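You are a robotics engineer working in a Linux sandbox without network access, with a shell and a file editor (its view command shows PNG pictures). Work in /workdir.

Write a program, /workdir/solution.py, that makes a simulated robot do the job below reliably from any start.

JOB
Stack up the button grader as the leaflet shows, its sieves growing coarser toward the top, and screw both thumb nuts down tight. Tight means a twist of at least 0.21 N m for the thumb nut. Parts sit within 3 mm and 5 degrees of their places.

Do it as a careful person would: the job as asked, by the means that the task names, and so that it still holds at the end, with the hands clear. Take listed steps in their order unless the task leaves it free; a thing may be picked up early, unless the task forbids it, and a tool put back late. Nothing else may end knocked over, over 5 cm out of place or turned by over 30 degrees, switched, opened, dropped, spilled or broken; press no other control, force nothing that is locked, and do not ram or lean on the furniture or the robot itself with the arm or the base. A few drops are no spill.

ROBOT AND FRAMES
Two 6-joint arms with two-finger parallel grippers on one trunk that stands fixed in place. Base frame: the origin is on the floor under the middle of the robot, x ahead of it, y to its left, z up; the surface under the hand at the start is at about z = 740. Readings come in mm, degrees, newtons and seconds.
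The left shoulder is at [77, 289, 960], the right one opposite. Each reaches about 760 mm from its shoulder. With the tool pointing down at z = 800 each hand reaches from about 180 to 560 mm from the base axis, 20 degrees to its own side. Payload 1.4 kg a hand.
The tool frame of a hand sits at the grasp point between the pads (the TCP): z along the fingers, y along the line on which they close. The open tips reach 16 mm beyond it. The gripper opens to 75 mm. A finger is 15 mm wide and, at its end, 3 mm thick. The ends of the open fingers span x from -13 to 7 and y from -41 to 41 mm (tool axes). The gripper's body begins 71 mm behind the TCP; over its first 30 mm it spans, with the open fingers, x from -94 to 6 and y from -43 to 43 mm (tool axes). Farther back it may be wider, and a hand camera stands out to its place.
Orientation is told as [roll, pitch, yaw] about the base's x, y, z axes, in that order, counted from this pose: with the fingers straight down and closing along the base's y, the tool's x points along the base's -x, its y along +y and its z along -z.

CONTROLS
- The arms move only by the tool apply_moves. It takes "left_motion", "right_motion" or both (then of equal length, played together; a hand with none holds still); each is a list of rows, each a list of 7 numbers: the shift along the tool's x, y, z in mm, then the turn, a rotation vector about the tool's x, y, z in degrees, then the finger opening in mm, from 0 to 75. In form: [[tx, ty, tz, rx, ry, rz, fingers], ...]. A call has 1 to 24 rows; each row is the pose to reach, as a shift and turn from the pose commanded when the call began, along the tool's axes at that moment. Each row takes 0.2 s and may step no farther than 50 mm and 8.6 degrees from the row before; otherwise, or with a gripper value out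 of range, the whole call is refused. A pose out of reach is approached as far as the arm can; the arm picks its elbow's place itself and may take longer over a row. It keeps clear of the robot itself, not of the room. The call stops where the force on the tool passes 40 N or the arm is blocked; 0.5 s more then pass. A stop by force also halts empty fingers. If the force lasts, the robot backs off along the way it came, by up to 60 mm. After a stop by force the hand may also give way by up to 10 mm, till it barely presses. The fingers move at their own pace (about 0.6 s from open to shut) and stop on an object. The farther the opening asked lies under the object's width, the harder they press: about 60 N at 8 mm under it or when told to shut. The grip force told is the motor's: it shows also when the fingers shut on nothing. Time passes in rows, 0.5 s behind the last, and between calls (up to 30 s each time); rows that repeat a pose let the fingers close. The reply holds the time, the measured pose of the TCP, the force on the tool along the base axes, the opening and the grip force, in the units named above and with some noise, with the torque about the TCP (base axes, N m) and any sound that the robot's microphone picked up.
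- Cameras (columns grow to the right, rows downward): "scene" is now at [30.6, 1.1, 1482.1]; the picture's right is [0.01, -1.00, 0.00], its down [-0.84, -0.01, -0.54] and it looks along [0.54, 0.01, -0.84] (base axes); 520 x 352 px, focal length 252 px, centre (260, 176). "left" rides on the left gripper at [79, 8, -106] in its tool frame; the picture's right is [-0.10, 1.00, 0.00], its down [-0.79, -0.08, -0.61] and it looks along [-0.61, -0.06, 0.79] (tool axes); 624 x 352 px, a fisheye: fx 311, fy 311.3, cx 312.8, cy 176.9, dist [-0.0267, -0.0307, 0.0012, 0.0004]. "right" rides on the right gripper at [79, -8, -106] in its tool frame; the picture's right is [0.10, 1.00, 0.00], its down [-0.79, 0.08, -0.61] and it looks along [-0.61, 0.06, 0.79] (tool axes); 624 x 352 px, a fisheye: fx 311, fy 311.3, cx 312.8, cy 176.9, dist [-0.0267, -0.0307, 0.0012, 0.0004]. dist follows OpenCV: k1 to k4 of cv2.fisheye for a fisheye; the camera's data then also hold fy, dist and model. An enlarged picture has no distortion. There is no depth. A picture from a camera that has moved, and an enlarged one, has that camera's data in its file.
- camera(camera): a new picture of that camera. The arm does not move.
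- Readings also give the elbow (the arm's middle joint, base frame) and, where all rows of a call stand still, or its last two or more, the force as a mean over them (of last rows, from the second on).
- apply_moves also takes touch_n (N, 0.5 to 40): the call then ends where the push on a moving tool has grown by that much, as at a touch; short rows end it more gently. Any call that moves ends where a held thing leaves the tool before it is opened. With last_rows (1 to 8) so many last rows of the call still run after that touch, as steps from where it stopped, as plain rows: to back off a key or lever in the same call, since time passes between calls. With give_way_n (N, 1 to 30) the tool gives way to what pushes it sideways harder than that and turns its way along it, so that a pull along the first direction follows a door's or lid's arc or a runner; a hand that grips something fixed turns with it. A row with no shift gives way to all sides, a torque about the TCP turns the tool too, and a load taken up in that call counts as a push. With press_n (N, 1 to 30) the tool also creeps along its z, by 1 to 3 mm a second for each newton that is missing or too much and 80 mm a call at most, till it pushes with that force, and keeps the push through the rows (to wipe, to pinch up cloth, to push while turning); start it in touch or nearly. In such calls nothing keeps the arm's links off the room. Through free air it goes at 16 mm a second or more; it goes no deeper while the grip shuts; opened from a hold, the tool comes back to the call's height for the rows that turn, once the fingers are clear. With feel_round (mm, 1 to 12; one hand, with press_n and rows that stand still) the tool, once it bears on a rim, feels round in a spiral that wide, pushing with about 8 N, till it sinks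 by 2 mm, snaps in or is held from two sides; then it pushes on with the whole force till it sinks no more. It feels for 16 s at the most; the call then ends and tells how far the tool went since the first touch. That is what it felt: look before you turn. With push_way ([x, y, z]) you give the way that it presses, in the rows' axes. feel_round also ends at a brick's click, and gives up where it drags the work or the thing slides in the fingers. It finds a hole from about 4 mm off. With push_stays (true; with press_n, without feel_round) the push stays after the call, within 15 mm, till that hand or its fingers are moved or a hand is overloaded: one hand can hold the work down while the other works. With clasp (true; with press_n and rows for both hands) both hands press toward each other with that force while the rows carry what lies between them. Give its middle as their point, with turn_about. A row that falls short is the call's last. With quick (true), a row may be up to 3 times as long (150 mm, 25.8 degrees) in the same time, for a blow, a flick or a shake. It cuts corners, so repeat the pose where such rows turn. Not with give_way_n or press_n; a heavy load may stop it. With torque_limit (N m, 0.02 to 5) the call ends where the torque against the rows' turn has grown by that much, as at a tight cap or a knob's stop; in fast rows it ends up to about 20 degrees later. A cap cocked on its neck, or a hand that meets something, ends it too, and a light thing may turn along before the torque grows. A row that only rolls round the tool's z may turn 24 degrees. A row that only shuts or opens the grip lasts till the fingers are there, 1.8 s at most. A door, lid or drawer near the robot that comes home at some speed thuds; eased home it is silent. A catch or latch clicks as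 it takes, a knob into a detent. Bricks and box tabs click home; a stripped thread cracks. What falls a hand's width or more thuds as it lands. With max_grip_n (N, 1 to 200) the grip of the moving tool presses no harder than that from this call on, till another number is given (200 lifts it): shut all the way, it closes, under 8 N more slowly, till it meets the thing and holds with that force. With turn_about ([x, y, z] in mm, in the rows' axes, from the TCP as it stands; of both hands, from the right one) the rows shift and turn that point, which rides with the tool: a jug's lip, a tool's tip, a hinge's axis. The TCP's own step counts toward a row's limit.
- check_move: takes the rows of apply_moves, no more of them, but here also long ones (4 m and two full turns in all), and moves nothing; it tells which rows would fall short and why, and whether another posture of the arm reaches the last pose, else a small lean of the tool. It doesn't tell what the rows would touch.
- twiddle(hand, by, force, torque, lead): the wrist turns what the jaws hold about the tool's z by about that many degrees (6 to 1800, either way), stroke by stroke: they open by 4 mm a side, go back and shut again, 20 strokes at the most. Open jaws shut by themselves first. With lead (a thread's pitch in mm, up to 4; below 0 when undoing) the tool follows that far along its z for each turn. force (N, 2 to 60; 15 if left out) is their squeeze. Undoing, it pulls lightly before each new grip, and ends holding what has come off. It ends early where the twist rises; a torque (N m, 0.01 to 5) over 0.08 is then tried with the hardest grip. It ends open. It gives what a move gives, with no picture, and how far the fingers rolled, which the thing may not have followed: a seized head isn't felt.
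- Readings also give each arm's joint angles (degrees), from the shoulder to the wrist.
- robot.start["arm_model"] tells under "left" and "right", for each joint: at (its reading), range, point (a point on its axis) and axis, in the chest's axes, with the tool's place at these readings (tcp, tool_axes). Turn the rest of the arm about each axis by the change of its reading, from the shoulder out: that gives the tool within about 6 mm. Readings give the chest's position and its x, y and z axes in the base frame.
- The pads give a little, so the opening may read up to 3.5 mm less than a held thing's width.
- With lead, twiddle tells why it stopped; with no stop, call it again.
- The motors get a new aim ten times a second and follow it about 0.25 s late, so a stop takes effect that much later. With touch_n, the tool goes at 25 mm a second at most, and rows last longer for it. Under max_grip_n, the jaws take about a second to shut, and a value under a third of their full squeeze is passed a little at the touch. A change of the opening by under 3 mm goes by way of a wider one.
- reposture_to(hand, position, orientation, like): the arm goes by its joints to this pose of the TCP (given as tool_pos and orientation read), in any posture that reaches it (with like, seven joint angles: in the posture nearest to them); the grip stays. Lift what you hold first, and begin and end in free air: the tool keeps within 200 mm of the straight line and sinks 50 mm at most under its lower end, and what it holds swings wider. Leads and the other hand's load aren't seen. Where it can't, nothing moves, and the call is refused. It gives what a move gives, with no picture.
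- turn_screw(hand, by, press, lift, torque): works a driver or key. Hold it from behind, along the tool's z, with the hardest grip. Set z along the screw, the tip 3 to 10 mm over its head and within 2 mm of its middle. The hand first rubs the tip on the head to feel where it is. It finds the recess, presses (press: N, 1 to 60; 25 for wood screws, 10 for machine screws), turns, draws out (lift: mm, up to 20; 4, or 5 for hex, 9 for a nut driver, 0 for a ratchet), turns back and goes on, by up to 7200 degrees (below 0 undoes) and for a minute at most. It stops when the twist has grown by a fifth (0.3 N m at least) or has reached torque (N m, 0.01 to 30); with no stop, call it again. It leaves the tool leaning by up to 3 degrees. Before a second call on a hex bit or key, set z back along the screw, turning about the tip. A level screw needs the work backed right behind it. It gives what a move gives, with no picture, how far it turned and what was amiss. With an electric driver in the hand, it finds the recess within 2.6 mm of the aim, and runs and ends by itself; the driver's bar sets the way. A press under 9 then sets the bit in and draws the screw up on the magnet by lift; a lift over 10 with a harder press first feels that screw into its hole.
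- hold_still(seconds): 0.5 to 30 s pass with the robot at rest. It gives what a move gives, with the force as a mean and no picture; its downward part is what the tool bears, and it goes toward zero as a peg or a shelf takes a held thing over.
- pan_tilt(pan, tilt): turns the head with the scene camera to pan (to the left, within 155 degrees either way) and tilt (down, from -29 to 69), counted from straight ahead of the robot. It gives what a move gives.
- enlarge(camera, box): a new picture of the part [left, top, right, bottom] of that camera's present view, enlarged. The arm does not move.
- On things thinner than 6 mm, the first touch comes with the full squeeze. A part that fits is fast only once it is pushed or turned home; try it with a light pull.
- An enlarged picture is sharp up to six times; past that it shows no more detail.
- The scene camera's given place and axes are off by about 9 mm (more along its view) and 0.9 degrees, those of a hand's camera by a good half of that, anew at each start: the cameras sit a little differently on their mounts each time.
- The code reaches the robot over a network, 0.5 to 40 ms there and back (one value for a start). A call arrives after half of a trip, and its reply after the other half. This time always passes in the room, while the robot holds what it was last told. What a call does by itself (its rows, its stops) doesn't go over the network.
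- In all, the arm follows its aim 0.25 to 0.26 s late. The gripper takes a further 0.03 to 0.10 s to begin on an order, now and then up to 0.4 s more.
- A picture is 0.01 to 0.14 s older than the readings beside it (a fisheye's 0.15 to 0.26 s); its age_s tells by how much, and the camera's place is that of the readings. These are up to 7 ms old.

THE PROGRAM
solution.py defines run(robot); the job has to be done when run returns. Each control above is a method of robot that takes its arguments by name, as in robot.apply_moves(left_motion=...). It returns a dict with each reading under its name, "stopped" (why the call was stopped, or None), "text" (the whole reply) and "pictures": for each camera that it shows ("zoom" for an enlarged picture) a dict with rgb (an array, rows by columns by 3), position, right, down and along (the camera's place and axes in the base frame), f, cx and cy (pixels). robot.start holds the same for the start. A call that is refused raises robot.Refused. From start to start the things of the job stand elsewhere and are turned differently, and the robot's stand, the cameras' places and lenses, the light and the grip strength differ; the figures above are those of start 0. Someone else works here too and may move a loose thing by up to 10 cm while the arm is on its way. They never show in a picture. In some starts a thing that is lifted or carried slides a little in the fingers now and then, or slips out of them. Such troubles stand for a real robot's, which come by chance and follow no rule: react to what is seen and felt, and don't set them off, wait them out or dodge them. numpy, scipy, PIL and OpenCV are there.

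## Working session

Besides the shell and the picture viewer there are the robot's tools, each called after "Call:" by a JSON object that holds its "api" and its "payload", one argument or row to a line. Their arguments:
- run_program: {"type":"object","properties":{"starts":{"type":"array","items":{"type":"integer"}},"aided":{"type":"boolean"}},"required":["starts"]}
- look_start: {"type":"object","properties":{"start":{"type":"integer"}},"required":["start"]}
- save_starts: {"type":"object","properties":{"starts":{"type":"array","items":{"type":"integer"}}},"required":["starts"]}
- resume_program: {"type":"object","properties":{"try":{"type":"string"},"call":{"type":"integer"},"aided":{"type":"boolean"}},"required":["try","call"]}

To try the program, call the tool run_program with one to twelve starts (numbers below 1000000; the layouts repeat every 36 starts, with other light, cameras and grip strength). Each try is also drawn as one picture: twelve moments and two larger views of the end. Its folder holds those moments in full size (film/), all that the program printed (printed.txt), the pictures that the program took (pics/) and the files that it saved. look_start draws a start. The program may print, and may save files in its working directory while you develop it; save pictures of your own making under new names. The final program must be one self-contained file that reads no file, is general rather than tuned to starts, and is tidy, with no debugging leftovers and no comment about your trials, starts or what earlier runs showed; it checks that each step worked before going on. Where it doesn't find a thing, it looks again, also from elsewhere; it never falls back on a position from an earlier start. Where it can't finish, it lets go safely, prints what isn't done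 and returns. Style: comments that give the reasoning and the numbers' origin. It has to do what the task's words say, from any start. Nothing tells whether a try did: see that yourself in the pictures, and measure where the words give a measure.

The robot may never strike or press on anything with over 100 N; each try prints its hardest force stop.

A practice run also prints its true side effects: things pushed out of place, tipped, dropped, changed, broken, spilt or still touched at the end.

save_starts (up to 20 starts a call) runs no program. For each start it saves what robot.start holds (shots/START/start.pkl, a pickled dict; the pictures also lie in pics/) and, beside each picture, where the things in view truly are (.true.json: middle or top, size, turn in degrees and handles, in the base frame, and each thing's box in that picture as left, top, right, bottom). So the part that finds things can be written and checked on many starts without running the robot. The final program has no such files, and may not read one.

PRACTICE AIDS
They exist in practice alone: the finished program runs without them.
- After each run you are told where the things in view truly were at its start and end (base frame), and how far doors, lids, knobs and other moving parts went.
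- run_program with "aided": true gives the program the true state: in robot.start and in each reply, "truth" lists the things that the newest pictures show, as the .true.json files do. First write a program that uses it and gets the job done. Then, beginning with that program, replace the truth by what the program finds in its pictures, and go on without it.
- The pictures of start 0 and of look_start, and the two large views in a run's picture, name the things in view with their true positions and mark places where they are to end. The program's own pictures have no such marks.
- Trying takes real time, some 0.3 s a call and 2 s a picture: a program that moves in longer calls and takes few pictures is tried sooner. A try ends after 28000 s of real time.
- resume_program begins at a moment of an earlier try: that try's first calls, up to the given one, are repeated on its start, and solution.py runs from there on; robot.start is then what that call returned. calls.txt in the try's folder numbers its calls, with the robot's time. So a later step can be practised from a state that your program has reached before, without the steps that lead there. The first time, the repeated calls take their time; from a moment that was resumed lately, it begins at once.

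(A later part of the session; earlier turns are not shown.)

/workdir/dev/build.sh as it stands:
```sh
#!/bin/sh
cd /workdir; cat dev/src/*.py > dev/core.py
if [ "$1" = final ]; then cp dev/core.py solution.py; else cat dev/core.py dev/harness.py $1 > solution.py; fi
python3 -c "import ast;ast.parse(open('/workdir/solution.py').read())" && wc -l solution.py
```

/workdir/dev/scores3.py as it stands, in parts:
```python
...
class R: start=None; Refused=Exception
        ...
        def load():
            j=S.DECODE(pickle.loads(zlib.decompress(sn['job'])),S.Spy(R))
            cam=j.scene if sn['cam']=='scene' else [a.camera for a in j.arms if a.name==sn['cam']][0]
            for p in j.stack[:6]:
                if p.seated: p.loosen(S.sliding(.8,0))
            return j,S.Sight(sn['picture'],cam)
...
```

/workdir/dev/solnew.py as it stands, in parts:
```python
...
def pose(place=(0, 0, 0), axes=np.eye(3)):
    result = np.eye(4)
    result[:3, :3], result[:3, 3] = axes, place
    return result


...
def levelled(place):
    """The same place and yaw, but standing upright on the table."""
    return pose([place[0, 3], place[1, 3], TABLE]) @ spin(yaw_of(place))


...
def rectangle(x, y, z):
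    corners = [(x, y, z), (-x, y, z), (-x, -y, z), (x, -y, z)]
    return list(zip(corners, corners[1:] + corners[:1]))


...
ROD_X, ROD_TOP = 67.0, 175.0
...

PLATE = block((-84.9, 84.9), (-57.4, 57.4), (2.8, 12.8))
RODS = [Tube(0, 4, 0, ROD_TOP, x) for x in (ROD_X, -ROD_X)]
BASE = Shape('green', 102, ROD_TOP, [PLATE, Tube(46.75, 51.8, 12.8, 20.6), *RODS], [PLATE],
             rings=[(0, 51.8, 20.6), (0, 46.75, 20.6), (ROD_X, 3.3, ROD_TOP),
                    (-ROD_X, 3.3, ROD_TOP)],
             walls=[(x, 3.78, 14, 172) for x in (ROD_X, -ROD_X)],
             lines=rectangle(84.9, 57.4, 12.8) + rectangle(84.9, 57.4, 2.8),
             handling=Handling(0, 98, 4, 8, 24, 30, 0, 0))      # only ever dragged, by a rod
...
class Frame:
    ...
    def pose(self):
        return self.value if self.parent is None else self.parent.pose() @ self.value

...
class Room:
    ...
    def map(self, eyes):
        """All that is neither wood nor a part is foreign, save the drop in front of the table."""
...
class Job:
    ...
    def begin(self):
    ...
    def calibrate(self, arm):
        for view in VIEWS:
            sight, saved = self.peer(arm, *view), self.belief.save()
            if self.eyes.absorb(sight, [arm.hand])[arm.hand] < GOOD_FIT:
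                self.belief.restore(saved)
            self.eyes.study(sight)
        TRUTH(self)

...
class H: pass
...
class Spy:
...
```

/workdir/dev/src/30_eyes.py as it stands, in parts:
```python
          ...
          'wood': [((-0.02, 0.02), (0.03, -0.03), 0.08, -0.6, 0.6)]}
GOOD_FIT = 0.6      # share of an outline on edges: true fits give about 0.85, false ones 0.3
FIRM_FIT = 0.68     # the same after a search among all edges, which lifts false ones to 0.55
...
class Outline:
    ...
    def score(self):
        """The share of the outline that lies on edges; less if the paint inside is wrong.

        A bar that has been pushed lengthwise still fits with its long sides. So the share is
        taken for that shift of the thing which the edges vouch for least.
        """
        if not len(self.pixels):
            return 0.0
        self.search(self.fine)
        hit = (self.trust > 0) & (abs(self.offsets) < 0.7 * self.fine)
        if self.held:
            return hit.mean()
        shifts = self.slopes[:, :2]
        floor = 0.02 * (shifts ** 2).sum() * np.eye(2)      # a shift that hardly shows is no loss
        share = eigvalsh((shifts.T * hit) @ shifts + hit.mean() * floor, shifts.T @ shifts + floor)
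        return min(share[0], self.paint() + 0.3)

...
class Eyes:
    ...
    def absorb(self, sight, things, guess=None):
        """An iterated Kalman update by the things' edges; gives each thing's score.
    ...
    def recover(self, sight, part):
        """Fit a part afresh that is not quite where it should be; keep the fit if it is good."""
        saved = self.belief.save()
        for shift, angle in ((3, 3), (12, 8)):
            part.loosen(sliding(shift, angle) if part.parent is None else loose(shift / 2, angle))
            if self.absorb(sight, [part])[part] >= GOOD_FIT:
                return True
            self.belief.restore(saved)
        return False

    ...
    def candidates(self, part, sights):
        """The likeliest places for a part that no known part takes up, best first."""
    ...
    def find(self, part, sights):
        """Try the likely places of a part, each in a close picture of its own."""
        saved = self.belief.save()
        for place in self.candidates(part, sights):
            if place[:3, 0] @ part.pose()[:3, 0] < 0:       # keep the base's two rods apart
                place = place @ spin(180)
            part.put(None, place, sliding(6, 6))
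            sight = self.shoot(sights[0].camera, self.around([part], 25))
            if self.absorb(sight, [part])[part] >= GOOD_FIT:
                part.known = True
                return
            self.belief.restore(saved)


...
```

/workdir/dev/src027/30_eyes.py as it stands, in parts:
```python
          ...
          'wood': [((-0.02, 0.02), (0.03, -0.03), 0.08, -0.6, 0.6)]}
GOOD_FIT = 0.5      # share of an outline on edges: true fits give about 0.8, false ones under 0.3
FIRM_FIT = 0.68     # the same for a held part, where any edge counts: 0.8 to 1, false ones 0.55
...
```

```bash
cd /workdir/dev; python3 - <<'EOF'
def rep(a,b):
    global s
    assert s.count(a)==1,(s.count(a),a); s=s.replace(a,b)
p='src/10_geometry.py'; s=open(p).read()
rep('(2.8, 12.8))','(2, 12.8))')
rep('rectangle(84.9, 57.4, 2.8)','rectangle(84.9, 57.4, 2)')
rep('''rings=[(0, 51.8, 20.6), (0, 46.75, 20.6), (ROD_X, 3.3, ROD_TOP),
                    (-ROD_X, 3.3, ROD_TOP)],''','''rings=[(0, 52, 14), (0, 51.8, 20.6), (0, 46.75, 20.6), (ROD_X, 3.3, ROD_TOP),
                    (-ROD_X, 3.3, ROD_TOP)],''')
open(p,'w').write(s)
EOF
cat src/*.py harness.py > solnew.py
cat > begin.py <<'EOF'
# open-loop replay of the first calls (survey, calibration) of recorded runs with the new code
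import sys,pickle,os,re,numpy as np, solnew as S
class Done(BaseException): pass
class Fake:
    class Refused(Exception): pass
    def __init__(s,d): s.start,s.log=pickle.load(open(d+'/log.pkl','rb'));s.i=0
    def __getattr__(s,name):
        def f(**k):
            if s.i>=len(s.log) or s.log[s.i][0]!=name: print('replay ends at',s.i,name); raise Done()
            r=s.log[s.i][2];s.i+=1
            return r
        return f
S.CHECKPOINT=lambda j:0
for run in sys.argv[1:]:
    out=[]; S.NOTE=lambda *a: out.append(' '.join(map(str,a))); S.H.dir='/workdir/pics/replay'; S.H.pic=0
    j=S.Job(S.Spy(Fake('/workdir/runs/'+run)))
    try:
        j.begin(); n=len(out)
        for a in j.arms: j.calibrate(a)
    except Done: n=len(out)
    print(run,' '.join(l.split()[-1] for l in out[:n] if ' fit ' in l))
    sc=re.findall(r'(\w+)=([01]\.\d\d)',' '.join(l for l in out[n:] if ' fit ' in l))
    print('   calib: base',[v for k,v in sc if k=='base'],'hand',[v for k,v in sc if k=='hand'])
    e=np.array([x.split(' t')[0].split(',') for x in re.findall(r'\((.*?)\)',[l for l in out if ' err ' in l][-1])],float)
    print('   low',sum(float(v)<.6 for k,v in sc),'of',len(sc))
EOF
export OMP_NUM_THREADS=1 OPENBLAS_NUM_THREADS=1; (python3 begin.py 027_start39 027_start45 027_start41 027_start43 027_start47 027_start51 > /tmp/a.txt 2>&1 &); python3 begin.py 027_start52 027_start40 027_start42 027_start44 027_start49 027_start55 2>&1 | tr -d "',"; sleep 10; cat /tmp/a.txt | tr -d "',"
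```

```text
replay ends at 22 enlarge
027_start52 lid=0.76 base=0.94 clam=0.97 catc=0.81 pink=0.84 teal=0.76 oran=0.83 purp=0.86 thum=0.65 thum=0.50 thum=0.34 thum=0.00
   calib: base [] hand []
Traceback (most recent call last):
  File "/workdir/dev/begin.py" line 24 in <module>
    e=np.array([x.split( t)[0].split() for x in re.findall(r\((.*?)\)[l for l in out if  err  in l][-1])]float)
                                                                             ~~~~~~~~~~~~~~~~~~~~~~~~~~~~~~~~^^^^
IndexError: list index out of range
replay ends at 22 enlarge
027_start39 lid=0.89 base=0.94 clam=0.84 catc=0.83 pink=0.86 teal=0.80 oran=0.82 purp=0.84 thum=0.66 thum=0.53 thum=0.00 thum=0.00
   calib: base [] hand []
Traceback (most recent call last):
  File "/workdir/dev/begin.py" line 24 in <module>
    e=np.array([x.split( t)[0].split() for x in re.findall(r\((.*?)\)[l for l in out if  err  in l][-1])]float)
                                                                             ~~~~~~~~~~~~~~~~~~~~~~~~~~~~~~~~^^^^
IndexError: list index out of range
```

```bash
cd /workdir/dev; sed -i '/^    e=np.array/d' begin.py; python3 - <<'EOF'
def rep(a,b):
    global s
    assert s.count(a)==1,(s.count(a),a); s=s.replace(a,b)
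p='src/30_eyes.py'; s=open(p).read()
rep('''        shifts = self.slopes[:, :2]
''','''        shifts = self.slopes[:, :2] * np.where(self.border, 1, 0.55)[:, None]   # inner edges are faint
''')
open(p,'w').write(s)
EOF
cat src/*.py harness.py > solnew.py; export OMP_NUM_THREADS=1 OPENBLAS_NUM_THREADS=1; (python3 begin.py 027_start39 027_start45 027_start41 027_start43 027_start47 027_start51 > /tmp/a.txt 2>&1 &); python3 begin.py 027_start52 027_start40 027_start42 027_start44 027_start49 027_start55 2>&1 | tr -d "',"; sleep 10; cat /tmp/a.txt | tr -d "',"
```

```text
027_start52 lid=0.90 base=0.96 clam=0.98 catc=0.89 pink=0.85 teal=0.73 oran=0.86 purp=0.89 thum=0.79 thum=0.74 coll=0.94 coll=0.85
   calib: base [0.30 0.27 0.25 0.78 0.78 0.94 0.96 0.97 0.30 0.30 0.37 0.81 0.67 0.78 0.97] hand [1.00 1.00 0.95 0.86 1.00 1.00 0.92 0.93]
   low 8 of 86
027_start40 lid=0.95 base=0.97 clam=0.99 catc=0.93 pink=0.85 teal=0.88 oran=0.84 purp=0.87 thum=0.74 thum=0.81 coll=0.94 coll=0.80
   calib: base [0.20 0.23 0.21 0.70 0.96 0.96 0.97 0.27 0.21 0.37 0.86 0.87 0.95 0.94] hand [1.00 1.00 0.95 0.95 0.97 0.91 0.95 1.00]
   low 6 of 69
027_start42 lid=0.88 base=0.94 clam=0.97 catc=0.91 pink=0.82 teal=0.81 oran=0.86 purp=0.84 thum=0.90 thum=0.67 coll=0.85 coll=0.97
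   calib: base [0.30 0.28 0.65 0.91 0.87 0.89 0.81 0.81 0.81 0.71 0.64 0.71 0.43 0.40 0.88 0.96] hand [1.00 0.95 0.95 0.91 0.98 0.91 0.95 1.00]
   low 4 of 70
027_start44 lid=0.93 base=0.89 clam=1.00 catc=0.91 pink=0.84 teal=0.83 oran=0.85 purp=0.84 thum=0.85 thum=0.69 coll=0.96 coll=0.95
   calib: base [0.31 0.46 0.42 0.86 0.94 0.91 0.98 0.97 0.90] hand [0.96 1.00 0.94 1.00 1.00 0.95 1.00 1.00]
   low 4 of 77
027_start49 lid=0.92 base=0.97 clam=1.00 catc=0.92 pink=0.80 teal=0.87 oran=0.85 purp=0.86 thum=0.80 thum=0.83 coll=0.97 coll=0.98
   calib: base [0.43 0.47 0.41 0.94 0.94 0.98 0.99 0.27 0.28 0.73 0.62 0.60 0.89 0.96 1.00] hand [1.00 0.91 0.93 0.95 0.98 0.95 0.96 0.95]
   low 5 of 71
027_start55 lid=0.72 base=0.97 clam=0.98 catc=0.90 pink=0.86 teal=0.84 oran=0.84 purp=0.82 thum=0.85 thum=0.83 coll=0.95 coll=0.97
   calib: base [0.33 0.35 0.34 0.69 0.93 0.64 0.64 0.65 0.66 0.93 0.39 0.52 0.98 0.79 0.79 0.79 0.93] hand [1.00 0.95 0.95 0.95 0.97 0.91 0.95 0.95]
   low 6 of 81
027_start39 lid=0.86 base=0.96 clam=0.91 catc=0.89 pink=0.87 teal=0.85 oran=0.84 purp=0.87 thum=0.76 thum=0.74 coll=0.96 coll=1.00
   calib: base [0.80 0.41 0.75 0.94 0.91 1.00 0.36 0.46 0.41 0.93 0.84 0.86 0.94 0.81 0.81 0.85] hand [1.00 0.98 0.95 0.90 0.94 0.95 1.00 0.87]
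   low 5 of 87
027_start45 lid=0.86 base=0.99 clam=0.98 catc=0.95 pink=0.85 teal=0.86 oran=0.90 purp=0.84 thum=0.81 thum=0.75 coll=0.93 coll=0.97
   calib: base [0.40 0.31 0.43 0.96 0.96 0.96 0.86 0.97 0.96] hand [1.00 1.00 0.95 1.00 1.00 1.00 0.97 0.95]
   low 5 of 85
027_start41 lid=0.90 base=0.95 clam=0.98 catc=0.91 pink=0.89 teal=0.85 oran=0.88 purp=0.85 thum=0.75 thum=0.80 coll=1.00 coll=1.00
   calib: base [0.32 0.32 0.31 0.90 0.93 0.99 0.90 0.31 0.33 0.66 0.96 0.86 0.96] hand [1.00 1.00 1.00 0.95 1.00 0.95 0.95 1.00]
   low 7 of 83
027_start43 lid=0.94 base=0.95 clam=0.98 catc=0.92 pink=0.88 teal=0.83 oran=0.85 purp=0.82 thum=0.79 thum=0.77 coll=0.87 coll=0.98
   calib: base [0.95 0.89 0.96 0.24 0.31 0.60 0.96 0.88 0.97 0.90] hand [0.94 0.95 0.95 1.00 1.00 0.90 0.95 0.87]
   low 2 of 69
027_start47 lid=0.88 base=0.93 clam=0.97 catc=0.90 pink=0.87 teal=0.90 oran=0.81 purp=0.85 thum=0.80 thum=0.78 coll=0.97 coll=0.96
   calib: base [0.44 0.40 0.46 0.84 0.90 0.73 0.78 0.73 0.58 0.65 0.69 0.50 0.51 0.93 0.95 0.81 0.81 0.81] hand [0.97 0.95 0.95 0.95 0.99 0.89 0.95 0.97]
   low 15 of 92
027_start51 lid=0.88 base=0.97 clam=0.98 catc=0.93 pink=0.88 teal=0.85 oran=0.88 purp=0.82 thum=0.70 thum=0.74 coll=1.00 coll=1.00
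   calib: base [0.39 0.34 0.47 0.98 0.94 0.97 1.00 0.80 0.80 0.80 0.79 0.83 0.83 1.00 0.91] hand [1.00 0.95 0.95 1.00 1.00 1.00 0.95 0.88]
   low 5 of 92
```

```bash
cd /workdir/dev; python3 - <<'EOF'
def rep(a,b):
    global s
    assert s.count(a)==1,(s.count(a),a); s=s.replace(a,b)
p='src/30_eyes.py'; s=open(p).read()
rep('GOOD_FIT = 0.6 ','GOOD_FIT = 0.5 ')
rep('''            if self.absorb(sight, [part])[part] >= GOOD_FIT:
                return True''','''            if self.absorb(sight, [part])[part] >= FIRM_FIT:
                return True''')
rep('''        shifts = self.slopes[:, :2] * np.where(self.border, 1, 0.55)[:, None]   # inner edges are faint
''','''        weights = np.where(self.border, 1, 0.55)            # inner edges are often too faint
        shifts = self.slopes[:, :2] * weights[:, None]
''')
rep('''        for place in self.candidates(part, sights):
            if place[:3, 0]''','''        last_seen = [levelled(part.pose())] if part.pose()[2, 3] else []
        for place in [*self.candidates(part, sights), *last_seen]:
            if place[:3, 0]''')
rep('''        """Try the likely places of a part, each in a close picture of its own."""''','''        """Try the likely places of a part and its last one, each in a close picture."""''')
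open(p,'w').write(s)
EOF
cat src/*.py harness.py > solnew.py; ./build.sh; cp ../solution.py sol028.py; python3 -m pyflakes ../solution.py 2>&1 | head; export OMP_NUM_THREADS=1 OPENBLAS_NUM_THREADS=1; rm ../snaps/s3_*; (python3 scores3.py 027_start39 027_start41 027_start43 027_start47 027_start51 > /tmp/scA.txt 2>&1 &); (python3 scores3.py 027_start52 027_start40 027_start42 027_start44 027_start49 027_start55 > /tmp/scB.txt 2>&1 &)
```

```text
2226 solution.py
python3.13: No module named pyflakes
```

Call:
{"api": "run_program", "payload": {
  "starts": [72,73,74,78,82,84,86,89,90,45,40,55],
  "aided": true
}}

```text
start 72: the program ran to its end; ended at 1345 s after 830 calls; force stops 0; side effects: none; picture: runs/028_start72/film.png
truly, at the start (base frame, mm): grader base middle [540.0, -43.0, 828.0], turned -92.0 degrees; catch pan middle [386.0, -253.0, 755.0], turned -108.0 degrees; pink sieve middle [660.0, 201.0, 755.0], turned -167.0 degrees; teal sieve middle [519.0, -233.0, 755.0], turned -93.0 degrees; orange sieve middle [380.0, 188.0, 755.0], turned -74.0 degrees; purple sieve middle [663.0, -231.0, 755.0], turned -104.0 degrees; grader lid middle [517.0, 128.0, 757.0], turned -101.0 degrees; clamp bar middle [435.0, -36.0, 746.0], turned -92.0 degrees; collar middle [346.0, -19.0, 745.0], turned -69.0 degrees; collar middle [386.0, 47.0, 745.0], turned -117.0 degrees; thumb nut middle [330.0, 65.0, 750.0], turned -8.0 degrees; thumb nut middle [360.0, -97.0, 750.0], turned 29.0 degrees; teal box left front ear middle [404.0, -371.0, 741.0], turned to -0.0 degrees (shut 90.0, open 0.0); teal box left side middle [493.0, -371.0, 741.0], turned to 0.0 degrees (shut 90.0, open 0.0); blue t-shirt middle [449.0, 410.0, 762.0],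 its own corners (two of the hem, then the upper outer ends) [[423.0, 426.0, 741.0], [466.0, 378.0, 776.0], [463.0, 330.0, 773.0], [413.0, 511.0, 746.0]], the middle of its top edge [552.0, 348.0, 744.0], 25% lying open; teal box left back ear middle [579.0, -371.0, 741.0], turned to 0.0 degrees (shut 90.0, open 0.0)
truly, at the end (base frame, mm): grader base middle [541.0, -42.0, 828.0], turned -92.0 degrees; catch pan middle [541.0, -42.0, 770.0], turned -53.0 degrees; pink sieve middle [540.0, -43.0, 794.0], turned 161.0 degrees; teal sieve middle [540.0, -43.0, 818.0], turned -41.0 degrees; orange sieve middle [541.0, -43.0, 842.0], turned -98.0 degrees; purple sieve middle [542.0, -42.0, 866.0], turned -81.0 degrees; grader lid middle [541.0, -42.0, 892.0], turned -125.0 degrees; clamp bar middle [541.0, -43.0, 891.0], turned -92.0 degrees; collar middle [539.0, -110.0, 902.0], turned -85.0 degrees; collar middle [543.0, 25.0, 902.0], turned -128.0 degrees; thumb nut middle [543.0, 24.0, 918.0], turned 165.0 degrees; thumb nut middle [539.0, -109.0, 917.0], turned 176.0 degrees; teal box inner wall middle [355.0, -500.0, 741.0], turned to -0.0 degrees (shut 90.0, open 0.0); teal box wall top middle [381.0, -500.0, 741.0], turned to -0.0 degrees (shut 90.0, open 0.0); teal box front wall middle [406.0, -500.0, 741.0], turned to -0.0 degrees (shut 90.0, open 0.0); teal box left front ear middle [404.0, -371.0, 741.0], turned to -0.0 degrees (shut 90.0, open 0.0)
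truly, parts that move: teal box left front ear turns from 90 (shut) to 0 (open) degrees: -0 at the start, -0 to -0 on the way, -0 at the end; teal box left side turns from 90 (shut) to 0 (open) degrees: 0 at the start, 0 to 0 on the way, 0 at the end; teal box left back ear turns from 90 (shut) to 0 (open) degrees: 0 at the start, 0 to 0 on the way, 0 at the end; teal box inner wall turns from 90 (shut) to 0 (open) degrees: -0 at the start, -0 to -0 on the way, -0 at the end; teal box wall top turns from 90 (shut) to 0 (open) degrees: -0 at the start, -0 to -0 on the way, -0 at the end; teal box front wall turns from 90 (shut) to 0 (open) degrees: -0 at the start, -0 to -0 on the way, -0 at the end; teal box left lid wing turns from 90 (shut) to 0 (open) degrees: 0 at the start, 0 to 0 on the way, 0 at the end
The grader is stacked up and tight.

start 73: the program ran to its end; ended at 825 s after 524 calls; force stops 0; side effects: none; picture: runs/028_start73/film.png
truly, at the start (base frame, mm): grader base middle [532.0, -98.0, 828.0], turned 140.0 degrees; catch pan middle [346.0, -291.0, 755.0], turned -175.0 degrees; pink sieve middle [635.0, 102.0, 755.0], turned -90.0 degrees; teal sieve middle [477.0, -308.0, 755.0], turned -90.0 degrees; orange sieve middle [316.0, 118.0, 755.0], turned -157.0 degrees; purple sieve middle [633.0, -293.0, 755.0], turned -50.0 degrees; grader lid middle [469.0, 133.0, 757.0], turned -65.0 degrees; clamp bar middle [386.0, -82.0, 746.0], turned -96.0 degrees; collar middle [470.0, 28.0, 745.0], turned 91.0 degrees; collar middle [253.0, -186.0, 745.0], turned 146.0 degrees; thumb nut middle [320.0, -50.0, 750.0], turned -73.0 degrees; thumb nut middle [316.0, -116.0, 750.0], turned -121.0 degrees; teal box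 left front ear middle [354.0, -421.0, 741.0], turned to -0.0 degrees (shut 90.0, open 0.0); teal box left side middle [443.0, -421.0, 741.0], turned to 0.0 degrees (shut 90.0, open 0.0); teal box left back ear middle [529.0, -421.0, 741.0], turned to 0.0 degrees (shut 90.0, open 0.0); teal box inner wall middle [305.0, -550.0, 741.0], turned to -0.0 degrees (shut 90.0, open 0.0)
truly, at the end (base frame, mm): grader base middle [532.0, -98.0, 828.0], turned 140.0 degrees; catch pan middle [532.0, -98.0, 770.0], turned 147.0 degrees; pink sieve middle [533.0, -97.0, 794.0], turned -105.0 degrees; teal sieve middle [533.0, -97.0, 818.0], turned -93.0 degrees; orange sieve middle [533.0, -97.0, 842.0], turned 154.0 degrees; purple sieve middle [533.0, -97.0, 866.0], turned -26.0 degrees; grader lid middle [533.0, -97.0, 892.0], turned -81.0 degrees; clamp bar middle [533.0, -98.0, 891.0], turned -40.0 degrees; collar middle [481.0, -55.0, 902.0], turned 98.0 degrees; collar middle [583.0, -141.0, 902.0], turned 61.0 degrees; thumb nut middle [320.0, -50.0, 750.0], turned -73.0 degrees; thumb nut middle [411.0, 5.0, 750.0], turned 24.0 degrees; teal box inner wall middle [305.0, -550.0, 741.0], turned to -0.0 degrees (shut 90.0, open 0.0); teal box wall top middle [331.0, -550.0, 741.0], turned to -0.0 degrees (shut 90.0, open 0.0); teal box left front ear middle [354.0, -421.0, 741.0], turned to -0.0 degrees (shut 90.0, open 0.0); teal box front wall middle [356.0, -550.0, 741.0], turned to -0.0 degrees (shut 90.0, open 0.0)
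truly, parts that move: teal box left front ear turns from 90 (shut) to 0 (open) degrees: -0 at the start, -0 to -0 on the way, -0 at the end; teal box left side turns from 90 (shut) to 0 (open) degrees: 0 at the start, 0 to 0 on the way, 0 at the end; teal box left back ear turns from 90 (shut) to 0 (open) degrees: 0 at the start, 0 to 0 on the way, 0 at the end; teal box inner wall turns from 90 (shut) to 0 (open) degrees: -0 at the start, -0 to -0 on the way, -0 at the end; teal box wall top turns from 90 (shut) to 0 (open) degrees: -0 at the start, -0 to -0 on the way, -0 at the end; teal box front wall turns from 90 (shut) to 0 (open) degrees: -0 at the start, -0 to -0 on the way, -0 at the end; teal box left lid wing turns from 90 (shut) to 0 (open) degrees: 0 at the start, 0 to 0 on the way, 0 at the end; teal box lid turns from 90 (shut) to 0 (open) degrees: -0 at the start, -0 to -0 on the way, -0 at the end
Mishap: the right arm stopped: stopped in row 7 (right hand): the held thing left the tool; the commanded pose is now the measured one.
Mishap: the thumb nut is not where it was seen.
Mishap: the thumb nut cannot be seated as it is held.
Mishap: the thumb nut cannot be seated as it is held.
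Mishap: the thumb nut is not where it was seen.
Mishap: the thumb nut is not where it was seen.
Mishap: the thumb nut cannot be seated as it is held.
Giving up: the same step has failed seven times.
Not done: the thumb nut is not in place; the thumb nut is not in place; a thumb nut is not tight; a thumb nut is not tight.

start 74: the program ran to its end; ended at 1394 s after 830 calls; force stops 0; side effects: none; picture: runs/028_start74/film.png
truly, at the start (base frame, mm): grader base middle [510.0, 24.0, 828.0], turned -104.0 degrees; catch pan middle [333.0, -157.0, 755.0], turned 72.0 degrees; pink sieve middle [621.0, 213.0, 755.0], turned -98.0 degrees; teal sieve middle [471.0, -174.0, 755.0], turned -92.0 degrees; orange sieve middle [329.0, 177.0, 755.0], turned -98.0 degrees; purple sieve middle [625.0, -214.0, 755.0], turned 113.0 degrees; grader lid middle [467.0, 229.0, 757.0], turned -85.0 degrees; clamp bar middle [379.0, 14.0, 746.0], turned -95.0 degrees; collar middle [353.0, 300.0, 745.0], turned -91.0 degrees; collar middle [323.0, -1.0, 745.0], turned -30.0 degrees; thumb nut middle [309.0, 55.0, 750.0], turned -85.0 degrees; thumb nut middle [298.0, -57.0, 750.0], turned -95.0 degrees; teal box left front ear middle [354.0, -321.0, 741.0], turned to -0.0 degrees (shut 90.0, open 0.0); teal box left side middle [443.0, -321.0, 741.0], turned to 0.0 degrees (shut 90.0, open 0.0); teal box left back ear middle [529.0, -321.0, 741.0], turned to 0.0 degrees (shut 90.0, open 0.0); teal box inner wall middle [305.0, -450.0, 741.0], turned to -0.0 degrees (shut 90.0, open 0.0)
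truly, at the end (base frame, mm): grader base middle [509.0, 24.0, 828.0], turned -103.0 degrees; catch pan middle [509.0, 24.0, 770.0], turned 63.0 degrees; pink sieve middle [510.0, 24.0, 794.0], turned -153.0 degrees; teal sieve middle [510.0, 24.0, 818.0], turned -67.0 degrees; orange sieve middle [510.0, 25.0, 842.0], turned -98.0 degrees; purple sieve middle [510.0, 25.0, 866.0], turned 145.0 degrees; grader lid middle [510.0, 24.0, 892.0], turned -109.0 degrees; clamp bar middle [510.0, 24.0, 891.0], turned -103.0 degrees; collar middle [526.0, 89.0, 902.0], turned -116.0 degrees; collar middle [494.0, -41.0, 902.0], turned -55.0 degrees; thumb nut middle [494.0, -41.0, 917.0], turned 27.0 degrees; thumb nut middle [525.0, 90.0, 918.0], turned 136.0 degrees; teal box inner wall middle [305.0, -450.0, 741.0], turned to -0.0 degrees (shut 90.0, open 0.0); teal box wall top middle [331.0, -450.0, 741.0], turned to -0.0 degrees (shut 90.0, open 0.0); teal box front wall middle [356.0, -450.0, 741.0], turned to -0.0 degrees (shut 90.0, open 0.0); blue t-shirt middle [399.0, 460.0, 762.0], its own corners (two of the hem, then the upper outer ends) [[373.0, 476.0, 741.0], [416.0, 428.0, 776.0], [413.0, 380.0, 773.0], [363.0, 561.0, 746.0]], the middle of its top edge [502.0, 398.0, 744.0], 25% lying open
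truly, parts that move: teal box left front ear turns from 90 (shut) to 0 (open) degrees: -0 at the start, -0 to -0 on the way, -0 at the end; teal box left side turns from 90 (shut) to 0 (open) degrees: 0 at the start, 0 to 0 on the way, 0 at the end; teal box left back ear turns from 90 (shut) to 0 (open) degrees: 0 at the start, 0 to 0 on the way, 0 at the end; teal box inner wall turns from 90 (shut) to 0 (open) degrees: -0 at the start, -0 to -0 on the way, -0 at the end; teal box wall top turns from 90 (shut) to 0 (open) degrees: -0 at the start, -0 to -0 on the way, -0 at the end; teal box front wall turns from 90 (shut) to 0 (open) degrees: -0 at the start, -0 to -0 on the way, -0 at the end; teal box right front ear turns from 90 (shut) to 0 (open) degrees: -0 at the start, -0 to -0 on the way, -0 at the end; teal box left lid wing turns from 90 (shut) to 0 (open) degrees: 0 at the start, 0 to 0 on the way, 0 at the end
The grader is stacked up and tight.

start 78: the program ran to its end; ended at 1355 s after 851 calls; force stops 0; side effects: none; picture: runs/028_start78/film.png
truly, at the start (base frame, mm): grader base middle [551.0, 104.0, 828.0], turned -94.0 degrees; catch pan middle [389.0, -118.0, 755.0], turned -89.0 degrees; pink sieve middle [678.0, 277.0, 755.0], turned -8.0 degrees; teal sieve middle [525.0, -72.0, 755.0], turned -92.0 degrees; orange sieve middle [389.0, 269.0, 755.0], turned -128.0 degrees; purple sieve middle [673.0, -113.0, 755.0], turned -140.0 degrees; grader lid middle [555.0, 281.0, 757.0], turned -92.0 degrees; clamp bar middle [427.0, 85.0, 746.0], turned -99.0 degrees; collar middle [503.0, -173.0, 745.0], turned 56.0 degrees; collar middle [359.0, 44.0, 745.0], turned -176.0 degrees; thumb nut middle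 [349.0, 138.0, 750.0], turned -89.0 degrees; thumb nut middle [670.0, 113.0, 750.0], turned 53.0 degrees; teal box inner wall middle [355.0, -400.0, 741.0], turned to -0.0 degrees (shut 90.0, open 0.0); teal box wall top middle [381.0, -400.0, 741.0], turned to -0.0 degrees (shut 90.0, open 0.0); teal box front wall middle [406.0, -400.0, 741.0], turned to -0.0 degrees (shut 90.0, open 0.0); teal box right front ear middle [404.0, -529.0, 741.0], turned to -0.0 degrees (shut 90.0, open 0.0)
truly, at the end (base frame, mm): grader base middle [535.0, 95.0, 828.0], turned -107.0 degrees; catch pan middle [535.0, 95.0, 770.0], turned -106.0 degrees; pink sieve middle [534.0, 94.0, 794.0], turned -56.0 degrees; teal sieve middle [534.0, 95.0, 818.0], turned -98.0 degrees; orange sieve middle [534.0, 95.0, 842.0], turned 173.0 degrees; purple sieve middle [534.0, 95.0, 866.0], turned -118.0 degrees; grader lid middle [534.0, 96.0, 892.0], turned -116.0 degrees; clamp bar middle [534.0, 96.0, 891.0], turned -107.0 degrees; collar middle [514.0, 31.0, 902.0], turned 72.0 degrees; collar middle [554.0, 159.0, 902.0], turned -152.0 degrees; thumb nut middle [515.0, 31.0, 918.0], turned 114.0 degrees; thumb nut middle [555.0, 159.0, 917.0], turned 151.0 degrees; teal box inner wall middle [355.0, -400.0, 741.0], turned to -0.0 degrees (shut 90.0, open 0.0); teal box wall top middle [381.0, -400.0, 741.0], turned to -0.0 degrees (shut 90.0, open 0.0); teal box right front ear middle [404.0, -529.0, 741.0], turned to -0.0 degrees (shut 90.0, open 0.0); teal box front wall middle [406.0, -400.0, 741.0], turned to -0.0 degrees (shut 90.0, open 0.0)
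truly, parts that move: teal box inner wall turns from 90 (shut) to 0 (open) degrees: -0 at the start, -0 to -0 on the way, -0 at the end; teal box wall top turns from 90 (shut) to 0 (open) degrees: -0 at the start, -0 to -0 on the way, -0 at the end; teal box front wall turns from 90 (shut) to 0 (open) degrees: -0 at the start, -0 to -0 on the way, -0 at the end; teal box right front ear turns from 90 (shut) to 0 (open) degrees: -0 at the start, -0 to -0 on the way, -0 at the end; teal box left front ear turns from 90 (shut) to 0 (open) degrees: -0 at the start, -0 to -0 on the way, -0 at the end; teal box left side turns from 90 (shut) to 0 (open) degrees: 0 at the start, 0 to 0 on the way, 0 at the end; teal box left back ear turns from 90 (shut) to 0 (open) degrees: 0 at the start, 0 to 0 on the way, 0 at the end; teal box left lid wing turns from 90 (shut) to 0 (open) degrees: 0 at the start, 0 to 0 on the way, 0 at the end
The grader is stacked up and tight.

start 82: the program ran to its end; ended at 1247 s after 800 calls; force stops 0; side effects: none; picture: runs/028_start82/film.png
truly, at the start (base frame, mm): grader base middle [529.0, 77.0, 828.0], turned 94.0 degrees; catch pan middle [251.0, -114.0, 755.0], turned 120.0 degrees; pink sieve middle [588.0, 259.0, 755.0], turned -98.0 degrees; teal sieve middle [406.0, -140.0, 755.0], turned -75.0 degrees; orange sieve middle [289.0, 253.0, 755.0], turned -112.0 degrees; purple sieve middle [578.0, -99.0, 755.0], turned 22.0 degrees; grader lid middle [420.0, 260.0, 757.0], turned -90.0 degrees; clamp bar middle [380.0, 73.0, 746.0], turned -45.0 degrees; collar middle [500.0, 341.0, 745.0], turned -40.0 degrees; collar middle [240.0, 79.0, 745.0], turned 62.0 degrees; thumb nut middle [240.0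, 150.0, 750.0], turned -154.0 degrees; thumb nut middle [255.0, -11.0, 750.0], turned -95.0 degrees; teal box left front ear middle [304.0, -271.0, 741.0], turned to -0.0 degrees (shut 90.0, open 0.0); teal box left side middle [393.0, -271.0, 741.0], turned to 0.0 degrees (shut 90.0, open 0.0); teal box left back ear middle [479.0, -271.0, 741.0], turned to 0.0 degrees (shut 90.0, open 0.0); blue t-shirt middle [349.0, 510.0, 762.0], its own corners (two of the hem, then the upper outer ends) [[323.0, 526.0, 741.0], [366.0, 478.0, 776.0], [363.0, 430.0, 773.0], [313.0, 611.0, 746.0]], the middle of its top edge [452.0, 448.0, 744.0], 25% lying open
truly, at the end (base frame, mm): grader base middle [529.0, 77.0, 828.0], turned 95.0 degrees; catch pan middle [529.0, 76.0, 770.0], turned -137.0 degrees; pink sieve middle [528.0, 77.0, 794.0], turned -164.0 degrees; teal sieve middle [528.0, 77.0, 818.0], turned -69.0 degrees; orange sieve middle [528.0, 77.0, 842.0], turned 148.0 degrees; purple sieve middle [529.0, 77.0, 866.0], turned 53.0 degrees; grader lid middle [529.0, 77.0, 892.0], turned -105.0 degrees; clamp bar middle [529.0, 77.0, 891.0], turned -85.0 degrees; collar middle [535.0, 10.0, 902.0], turned -118.0 degrees; collar middle [524.0, 144.0, 902.0], turned 118.0 degrees; thumb nut middle [524.0, 144.0, 917.0], turned 67.0 degrees; thumb nut middle [534.0, 10.0, 918.0], turned 137.0 degrees; blue t-shirt middle [349.0, 510.0, 762.0], its own corners (two of the hem, then the upper outer ends) [[323.0, 526.0, 741.0], [366.0, 478.0, 776.0], [363.0, 430.0, 773.0], [313.0, 611.0, 746.0]], the middle of its top edge [452.0, 448.0, 744.0], 25% lying open; teal box inner wall middle [255.0, -400.0, 741.0], turned to -0.0 degrees (shut 90.0, open 0.0); teal box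 wall top middle [281.0, -400.0, 741.0], turned to -0.0 degrees (shut 90.0, open 0.0); teal box front wall middle [306.0, -400.0, 741.0], turned to -0.0 degrees (shut 90.0, open 0.0)
truly, parts that move: teal box left front ear turns from 90 (shut) to 0 (open) degrees: -0 at the start, -0 to -0 on the way, -0 at the end; teal box left side turns from 90 (shut) to 0 (open) degrees: 0 at the start, 0 to 0 on the way, 0 at the end; teal box left back ear turns from 90 (shut) to 0 (open) degrees: 0 at the start, 0 to 0 on the way, 0 at the end; teal box inner wall turns from 90 (shut) to 0 (open) degrees: -0 at the start, -0 to -0 on the way, -0 at the end; teal box wall top turns from 90 (shut) to 0 (open) degrees: -0 at the start, -0 to -0 on the way, -0 at the end; teal box right front ear turns from 90 (shut) to 0 (open) degrees: -0 at the start, -0 to -0 on the way, -0 at the end; teal box front wall turns from 90 (shut) to 0 (open) degrees: -0 at the start, -0 to -0 on the way, -0 at the end; teal box left lid wing turns from 90 (shut) to 0 (open) degrees: 0 at the start, 0 to 0 on the way, 0 at the end
Mishap: the left arm fell short of a pose.
The grader is stacked up and tight.

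start 84: the program ran to its end; ended at 1351 s after 794 calls; force stops 0; side effects: none; picture: runs/028_start84/film.png
truly, at the start (base frame, mm): grader base middle [515.0, -25.0, 828.0], turned -90.0 degrees; catch pan middle [338.0, -203.0, 755.0], turned -65.0 degrees; pink sieve middle [604.0, 172.0, 755.0], turned -84.0 degrees; teal sieve middle [472.0, -249.0, 755.0], turned -91.0 degrees; orange sieve middle [319.0, 173.0, 755.0], turned 41.0 degrees; purple sieve middle [606.0, -209.0, 755.0], turned -72.0 degrees; grader lid middle [480.0, 169.0, 757.0], turned -91.0 degrees; clamp bar middle [398.0, -28.0, 746.0], turned 102.0 degrees; collar middle [623.0, -97.0, 745.0], turned -99.0 degrees; collar middle [324.0, -92.0, 745.0], turned 167.0 degrees; thumb nut middle [294.0, 34.0, 750.0], turned 151.0 degrees; thumb nut middle [341.0, -304.0, 750.0], turned 5.0 degrees; teal box left front ear middle [354.0, -371.0, 741.0], turned to -0.0 degrees (shut 90.0, open 0.0); teal box left side middle [443.0, -371.0, 741.0], turned to 0.0 degrees (shut 90.0, open 0.0); teal box left back ear middle [529.0, -371.0, 741.0], turned to 0.0 degrees (shut 90.0, open 0.0); teal box wall top middle [331.0, -500.0, 741.0], turned to -0.0 degrees (shut 90.0, open 0.0)
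truly, at the end (base frame, mm): grader base middle [515.0, -25.0, 828.0], turned -90.0 degrees; catch pan middle [515.0, -25.0, 770.0], turned -64.0 degrees; pink sieve middle [515.0, -25.0, 794.0], turned -130.0 degrees; teal sieve middle [515.0, -25.0, 818.0], turned -49.0 degrees; orange sieve middle [515.0, -26.0, 842.0], turned 25.0 degrees; purple sieve middle [515.0, -25.0, 866.0], turned -40.0 degrees; grader lid middle [515.0, -25.0, 892.0], turned -106.0 degrees; clamp bar middle [516.0, -25.0, 891.0], turned 90.0 degrees; collar middle [516.0, -92.0, 902.0], turned -121.0 degrees; collar middle [516.0, 42.0, 902.0], turned -174.0 degrees; thumb nut middle [515.0, 42.0, 918.0], turned 10.0 degrees; thumb nut middle [515.0, -92.0, 917.0], turned 176.0 degrees; teal box inner wall middle [305.0, -500.0, 741.0], turned to -0.0 degrees (shut 90.0, open 0.0); teal box wall top middle [331.0, -500.0, 741.0], turned to -0.0 degrees (shut 90.0, open 0.0); teal box front wall middle [356.0, -500.0, 741.0], turned to -0.0 degrees (shut 90.0, open 0.0); blue t-shirt middle [399.0, 410.0, 762.0], its own corners (two of the hem, then the upper outer ends) [[373.0, 426.0, 741.0], [416.0, 378.0, 776.0], [413.0, 330.0, 773.0], [363.0, 511.0, 746.0]], the middle of its top edge [502.0, 348.0, 744.0], 25% lying open
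truly, parts that move: teal box left front ear turns from 90 (shut) to 0 (open) degrees: -0 at the start, -0 to -0 on the way, -0 at the end; teal box left side turns from 90 (shut) to 0 (open) degrees: 0 at the start, 0 to 0 on the way, 0 at the end; teal box left back ear turns from 90 (shut) to 0 (open) degrees: 0 at the start, 0 to 0 on the way, 0 at the end; teal box wall top turns from 90 (shut) to 0 (open) degrees: -0 at the start, -0 to -0 on the way, -0 at the end; teal box inner wall turns from 90 (shut) to 0 (open) degrees: -0 at the start, -0 to -0 on the way, -0 at the end; teal box front wall turns from 90 (shut) to 0 (open) degrees: -0 at the start, -0 to -0 on the way, -0 at the end; teal box left lid wing turns from 90 (shut) to 0 (open) degrees: 0 at the start, 0 to 0 on the way, 0 at the end
The grader is stacked up and tight.

start 86: the program ran to its end; ended at 1249 s after 817 calls; force stops 0; side effects: none; picture: runs/028_start86/film.png
truly, at the start (base frame, mm): grader base middle [559.0, 108.0, 828.0], turned -5.0 degrees; catch pan middle [340.0, -60.0, 755.0], turned -90.0 degrees; pink sieve middle [564.0, 276.0, 755.0], turned -94.0 degrees; teal sieve middle [469.0, -60.0, 755.0], turned 84.0 degrees; orange sieve middle [325.0, 403.0, 755.0], turned -175.0 degrees; purple sieve middle [605.0, -57.0, 755.0], turned -86.0 degrees; grader lid middle [437.0, 273.0, 757.0], turned -95.0 degrees; clamp bar middle [401.0, 100.0, 746.0], turned 98.0 degrees; collar middle [327.0, 125.0, 745.0], turned -177.0 degrees; collar middle [322.0, -160.0, 745.0], turned 20.0 degrees; thumb nut middle [323.0, 241.0, 750.0], turned 22.0 degrees; thumb nut middle [320.0, 78.0, 750.0], turned -110.0 degrees; teal box left front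 ear middle [354.0, -221.0, 741.0], turned to -0.0 degrees (shut 90.0, open 0.0); teal box left side middle [443.0, -221.0, 741.0], turned to 0.0 degrees (shut 90.0, open 0.0); teal box left back ear middle [529.0, -221.0, 741.0], turned to 0.0 degrees (shut 90.0, open 0.0); teal box wall top middle [331.0, -350.0, 741.0], turned to -0.0 degrees (shut 90.0, open 0.0)
truly, at the end (base frame, mm): grader base middle [559.0, 108.0, 828.0], turned -5.0 degrees; catch pan middle [560.0, 107.0, 770.0], turned -57.0 degrees; pink sieve middle [559.0, 107.0, 794.0], turned -110.0 degrees; teal sieve middle [558.0, 107.0, 818.0], turned 102.0 degrees; orange sieve middle [559.0, 107.0, 842.0], turned 98.0 degrees; purple sieve middle [559.0, 108.0, 866.0], turned -45.0 degrees; grader lid middle [558.0, 107.0, 892.0], turned -103.0 degrees; clamp bar middle [559.0, 108.0, 891.0], turned 175.0 degrees; collar middle [492.0, 113.0, 902.0], turned -138.0 degrees; collar middle [626.0, 101.0, 902.0], turned 54.0 degrees; thumb nut middle [492.0, 114.0, 917.0], turned 138.0 degrees; thumb nut middle [626.0, 101.0, 918.0], turned 145.0 degrees; teal box right front ear middle [354.0, -479.0, 741.0], turned to -0.0 degrees (shut 90.0, open 0.0); orange button case middle [335.0, -585.0, 750.0], turned -86.0 degrees; teal box inner wall middle [305.0, -350.0, 741.0], turned to -0.0 degrees (shut 90.0, open 0.0); teal box wall top middle [331.0, -350.0, 741.0], turned to -0.0 degrees (shut 90.0, open 0.0)
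truly, parts that move: teal box left front ear turns from 90 (shut) to 0 (open) degrees: -0 at the start, -0 to -0 on the way, -0 at the end; teal box left side turns from 90 (shut) to 0 (open) degrees: 0 at the start, 0 to 0 on the way, 0 at the end; teal box left back ear turns from 90 (shut) to 0 (open) degrees: 0 at the start, 0 to 0 on the way, 0 at the end; teal box wall top turns from 90 (shut) to 0 (open) degrees: -0 at the start, -0 to -0 on the way, -0 at the end; teal box right front ear turns from 90 (shut) to 0 (open) degrees: -0 at the start, -0 to -0 on the way, -0 at the end; teal box inner wall turns from 90 (shut) to 0 (open) degrees: -0 at the start, -0 to -0 on the way, -0 at the end; teal box front wall turns from 90 (shut) to 0 (open) degrees: -0 at the start, -0 to -0 on the way, -0 at the end; teal box left lid wing turns from 90 (shut) to 0 (open) degrees: 0 at the start, 0 to 0 on the way, 0 at the end
Mishap: the purple sieve is not where it was seen.
The grader is stacked up and tight.

start 89: the program ran to its end; ended at 1334 s after 820 calls; force stops 0; side effects: none; picture: runs/028_start89/film.png
truly, at the start (base frame, mm): grader base middle [522.0, 18.0, 828.0], turned 8.0 degrees; catch pan middle [334.0, -224.0, 755.0], turned -129.0 degrees; pink sieve middle [660.0, 159.0, 755.0], turned -4.0 degrees; teal sieve middle [494.0, -236.0, 755.0], turned -79.0 degrees; orange sieve middle [338.0, 163.0, 755.0], turned -92.0 degrees; purple sieve middle [645.0, -201.0, 755.0], turned 6.0 degrees; grader lid middle [468.0, 163.0, 757.0], turned -99.0 degrees; clamp bar middle [396.0, -54.0, 746.0], turned -92.0 degrees; collar middle [571.0, -114.0, 745.0], turned 64.0 degrees; collar middle [469.0, -130.0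, 745.0], turned -151.0 degrees; thumb nut middle [384.0, 68.0, 750.0], turned -14.0 degrees; thumb nut middle [346.0, 14.0, 750.0], turned 3.0 degrees; teal box left front ear middle [354.0, -371.0, 741.0], turned to -0.0 degrees (shut 90.0, open 0.0); teal box left side middle [443.0, -371.0, 741.0], turned to 0.0 degrees (shut 90.0, open 0.0); blue t-shirt middle [399.0, 410.0, 762.0], its own corners (two of the hem, then the upper outer ends) [[373.0, 426.0, 741.0], [416.0, 378.0, 776.0], [413.0, 330.0, 773.0], [363.0, 511.0, 746.0]], the middle of its top edge [502.0, 348.0, 744.0], 25% lying open; teal box left back ear middle [529.0, -371.0, 741.0], turned to 0.0 degrees (shut 90.0, open 0.0)
truly, at the end (base frame, mm): grader base middle [521.0, 18.0, 828.0], turned 8.0 degrees; catch pan middle [521.0, 18.0, 770.0], turned -97.0 degrees; pink sieve middle [521.0, 18.0, 794.0], turned -27.0 degrees; teal sieve middle [521.0, 18.0, 818.0], turned -46.0 degrees; orange sieve middle [521.0, 19.0, 842.0], turned -80.0 degrees; purple sieve middle [521.0, 19.0, 866.0], turned 31.0 degrees; grader lid middle [521.0, 19.0, 892.0], turned -107.0 degrees; clamp bar middle [521.0, 18.0, 891.0], turned 8.0 degrees; collar middle [455.0, 8.0, 902.0], turned 80.0 degrees; collar middle [588.0, 27.0, 902.0], turned -142.0 degrees; thumb nut middle [455.0, 9.0, 917.0], turned 78.0 degrees; thumb nut middle [588.0, 27.0, 918.0], turned -102.0 degrees; teal box inner wall middle [305.0, -500.0, 741.0], turned to -0.0 degrees (shut 90.0, open 0.0); teal box wall top middle [331.0, -500.0, 741.0], turned to -0.0 degrees (shut 90.0, open 0.0); teal box front wall middle [356.0, -500.0, 741.0], turned to -0.0 degrees (shut 90.0, open 0.0); blue t-shirt middle [399.0, 410.0,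 762.0], its own corners (two of the hem, then the upper outer ends) [[373.0, 426.0, 741.0], [416.0, 378.0, 776.0], [413.0, 330.0, 773.0], [363.0, 511.0, 746.0]], the middle of its top edge [502.0, 348.0, 744.0], 25% lying open
truly, parts that move: teal box left front ear turns from 90 (shut) to 0 (open) degrees: -0 at the start, -0 to -0 on the way, -0 at the end; teal box left side turns from 90 (shut) to 0 (open) degrees: 0 at the start, 0 to 0 on the way, 0 at the end; teal box left back ear turns from 90 (shut) to 0 (open) degrees: 0 at the start, 0 to 0 on the way, 0 at the end; teal box inner wall turns from 90 (shut) to 0 (open) degrees: -0 at the start, -0 to -0 on the way, -0 at the end; teal box wall top turns from 90 (shut) to 0 (open) degrees: -0 at the start, -0 to -0 on the way, -0 at the end; teal box front wall turns from 90 (shut) to 0 (open) degrees: -0 at the start, -0 to -0 on the way, -0 at the end; teal box left lid wing turns from 90 (shut) to 0 (open) degrees: 0 at the start, 0 to 0 on the way, 0 at the end; teal box lid turns from 90 (shut) to 0 (open) degrees: -0 at the start, -0 to -0 on the way, -0 at the end
Mishap: the clamp bar is not where it was seen.
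The grader is stacked up and tight.

start 90: the program ran to its end; ended at 1375 s after 836 calls; force stops 0; side effects: none; picture: runs/028_start90/film.png
truly, at the start (base frame, mm): grader base middle [530.0, -22.0, 828.0], turned -94.0 degrees; catch pan middle [337.0, -225.0, 755.0], turned 66.0 degrees; pink sieve middle [611.0, 165.0, 755.0], turned -165.0 degrees; teal sieve middle [470.0, -210.0, 755.0], turned -90.0 degrees; orange sieve middle [329.0, 201.0, 755.0], turned 94.0 degrees; purple sieve middle [613.0, -238.0, 755.0], turned -41.0 degrees; grader lid middle [470.0, 160.0, 757.0], turned -90.0 degrees; clamp bar middle [426.0, -37.0, 746.0], turned -83.0 degrees; collar middle [315.0, 113.0, 745.0], turned 114.0 degrees; collar middle [343.0, -29.0, 745.0], turned -132.0 degrees; thumb nut middle [274.0, -65.0, 750.0], turned -44.0 degrees; thumb nut middle [381.0, 106.0, 750.0], turned 142.0 degrees; teal box left front ear middle [354.0, -371.0, 741.0], turned to -0.0 degrees (shut 90.0, open 0.0); teal box left side middle [443.0, -371.0, 741.0], turned to 0.0 degrees (shut 90.0, open 0.0); teal box left back ear middle [529.0, -371.0, 741.0], turned to 0.0 degrees (shut 90.0, open 0.0); blue t-shirt middle [399.0, 410.0, 762.0], its own corners (two of the hem, then the upper outer ends) [[373.0, 426.0, 741.0], [416.0, 378.0, 776.0], [413.0, 330.0, 773.0], [363.0, 511.0, 746.0]], the middle of its top edge [502.0, 348.0, 744.0], 25% lying open
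truly, at the end (base frame, mm): grader base middle [530.0, -22.0, 828.0], turned -94.0 degrees; catch pan middle [530.0, -22.0, 770.0], turned 75.0 degrees; pink sieve middle [529.0, -22.0, 794.0], turned 148.0 degrees; teal sieve middle [529.0, -22.0, 818.0], turned -49.0 degrees; orange sieve middle [529.0, -22.0, 842.0], turned 77.0 degrees; purple sieve middle [530.0, -21.0, 866.0], turned 2.0 degrees; grader lid middle [530.0, -21.0, 892.0], turned -106.0 degrees; clamp bar middle [530.0, -22.0, 891.0], turned -94.0 degrees; collar middle [535.0, 45.0, 902.0], turned -177.0 degrees; collar middle [526.0, -88.0, 902.0], turned -156.0 degrees; thumb nut middle [534.0, 45.0, 918.0], turned 169.0 degrees; thumb nut middle [525.0, -88.0, 917.0], turned -114.0 degrees; teal box inner wall middle [305.0, -500.0, 741.0], turned to -0.0 degrees (shut 90.0, open 0.0); teal box wall top middle [331.0, -500.0, 741.0], turned to -0.0 degrees (shut 90.0, open 0.0); teal box front wall middle [356.0, -500.0, 741.0], turned to -0.0 degrees (shut 90.0, open 0.0); blue t-shirt middle [399.0, 410.0, 762.0], its own corners (two of the hem, then the upper outer ends) [[373.0, 426.0, 741.0], [416.0, 378.0, 776.0], [413.0, 330.0, 773.0], [363.0, 511.0, 746.0]], the middle of its top edge [502.0, 348.0, 744.0], 25% lying open
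truly, parts that move: teal box left front ear turns from 90 (shut) to 0 (open) degrees: -0 at the start, -0 to -0 on the way, -0 at the end; teal box left side turns from 90 (shut) to 0 (open) degrees: 0 at the start, 0 to 0 on the way, 0 at the end; teal box left back ear turns from 90 (shut) to 0 (open) degrees: 0 at the start, 0 to 0 on the way, 0 at the end; teal box inner wall turns from 90 (shut) to 0 (open) degrees: -0 at the start, -0 to -0 on the way, -0 at the end; teal box wall top turns from 90 (shut) to 0 (open) degrees: -0 at the start, -0 to -0 on the way, -0 at the end; teal box front wall turns from 90 (shut) to 0 (open) degrees: -0 at the start, -0 to -0 on the way, -0 at the end; teal box left lid wing turns from 90 (shut) to 0 (open) degrees: 0 at the start, 0 to 0 on the way, 0 at the end
The grader is stacked up and tight.

start 45: the program ran to its end; ended at 1555 s after 1003 calls; force stops 0; side effects: none; picture: runs/028_start45/film.png
truly, at the start (base frame, mm): grader base middle [637.0, 93.0, 828.0], turned -179.0 degrees; catch pan middle [322.0, -164.0, 755.0], turned 11.0 degrees; pink sieve middle [666.0, 254.0, 755.0], turned -98.0 degrees; teal sieve middle [510.0, -149.0, 755.0], turned -89.0 degrees; orange sieve middle [373.0, 276.0, 755.0], turned -94.0 degrees; purple sieve middle [683.0, -162.0, 755.0], turned 93.0 degrees; grader lid middle [520.0, 239.0, 757.0], turned -81.0 degrees; clamp bar middle [468.0, 81.0, 746.0], turned -109.0 degrees; collar middle [461.0, -66.0, 745.0], turned -17.0 degrees; collar middle [370.0, -31.0, 745.0], turned 75.0 degrees; thumb nut middle [346.0, 152.0, 750.0], turned 7.0 degrees; thumb nut middle [315.0, 41.0, 750.0], turned -123.0 degrees; teal box left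 front ear middle [404.0, -271.0, 741.0], turned to -0.0 degrees (shut 90.0, open 0.0); teal box left side middle [493.0, -271.0, 741.0], turned to 0.0 degrees (shut 90.0, open 0.0); teal box inner wall middle [355.0, -400.0, 741.0], turned to -0.0 degrees (shut 90.0, open 0.0); teal box wall top middle [381.0, -400.0, 741.0], turned to -0.0 degrees (shut 90.0, open 0.0)
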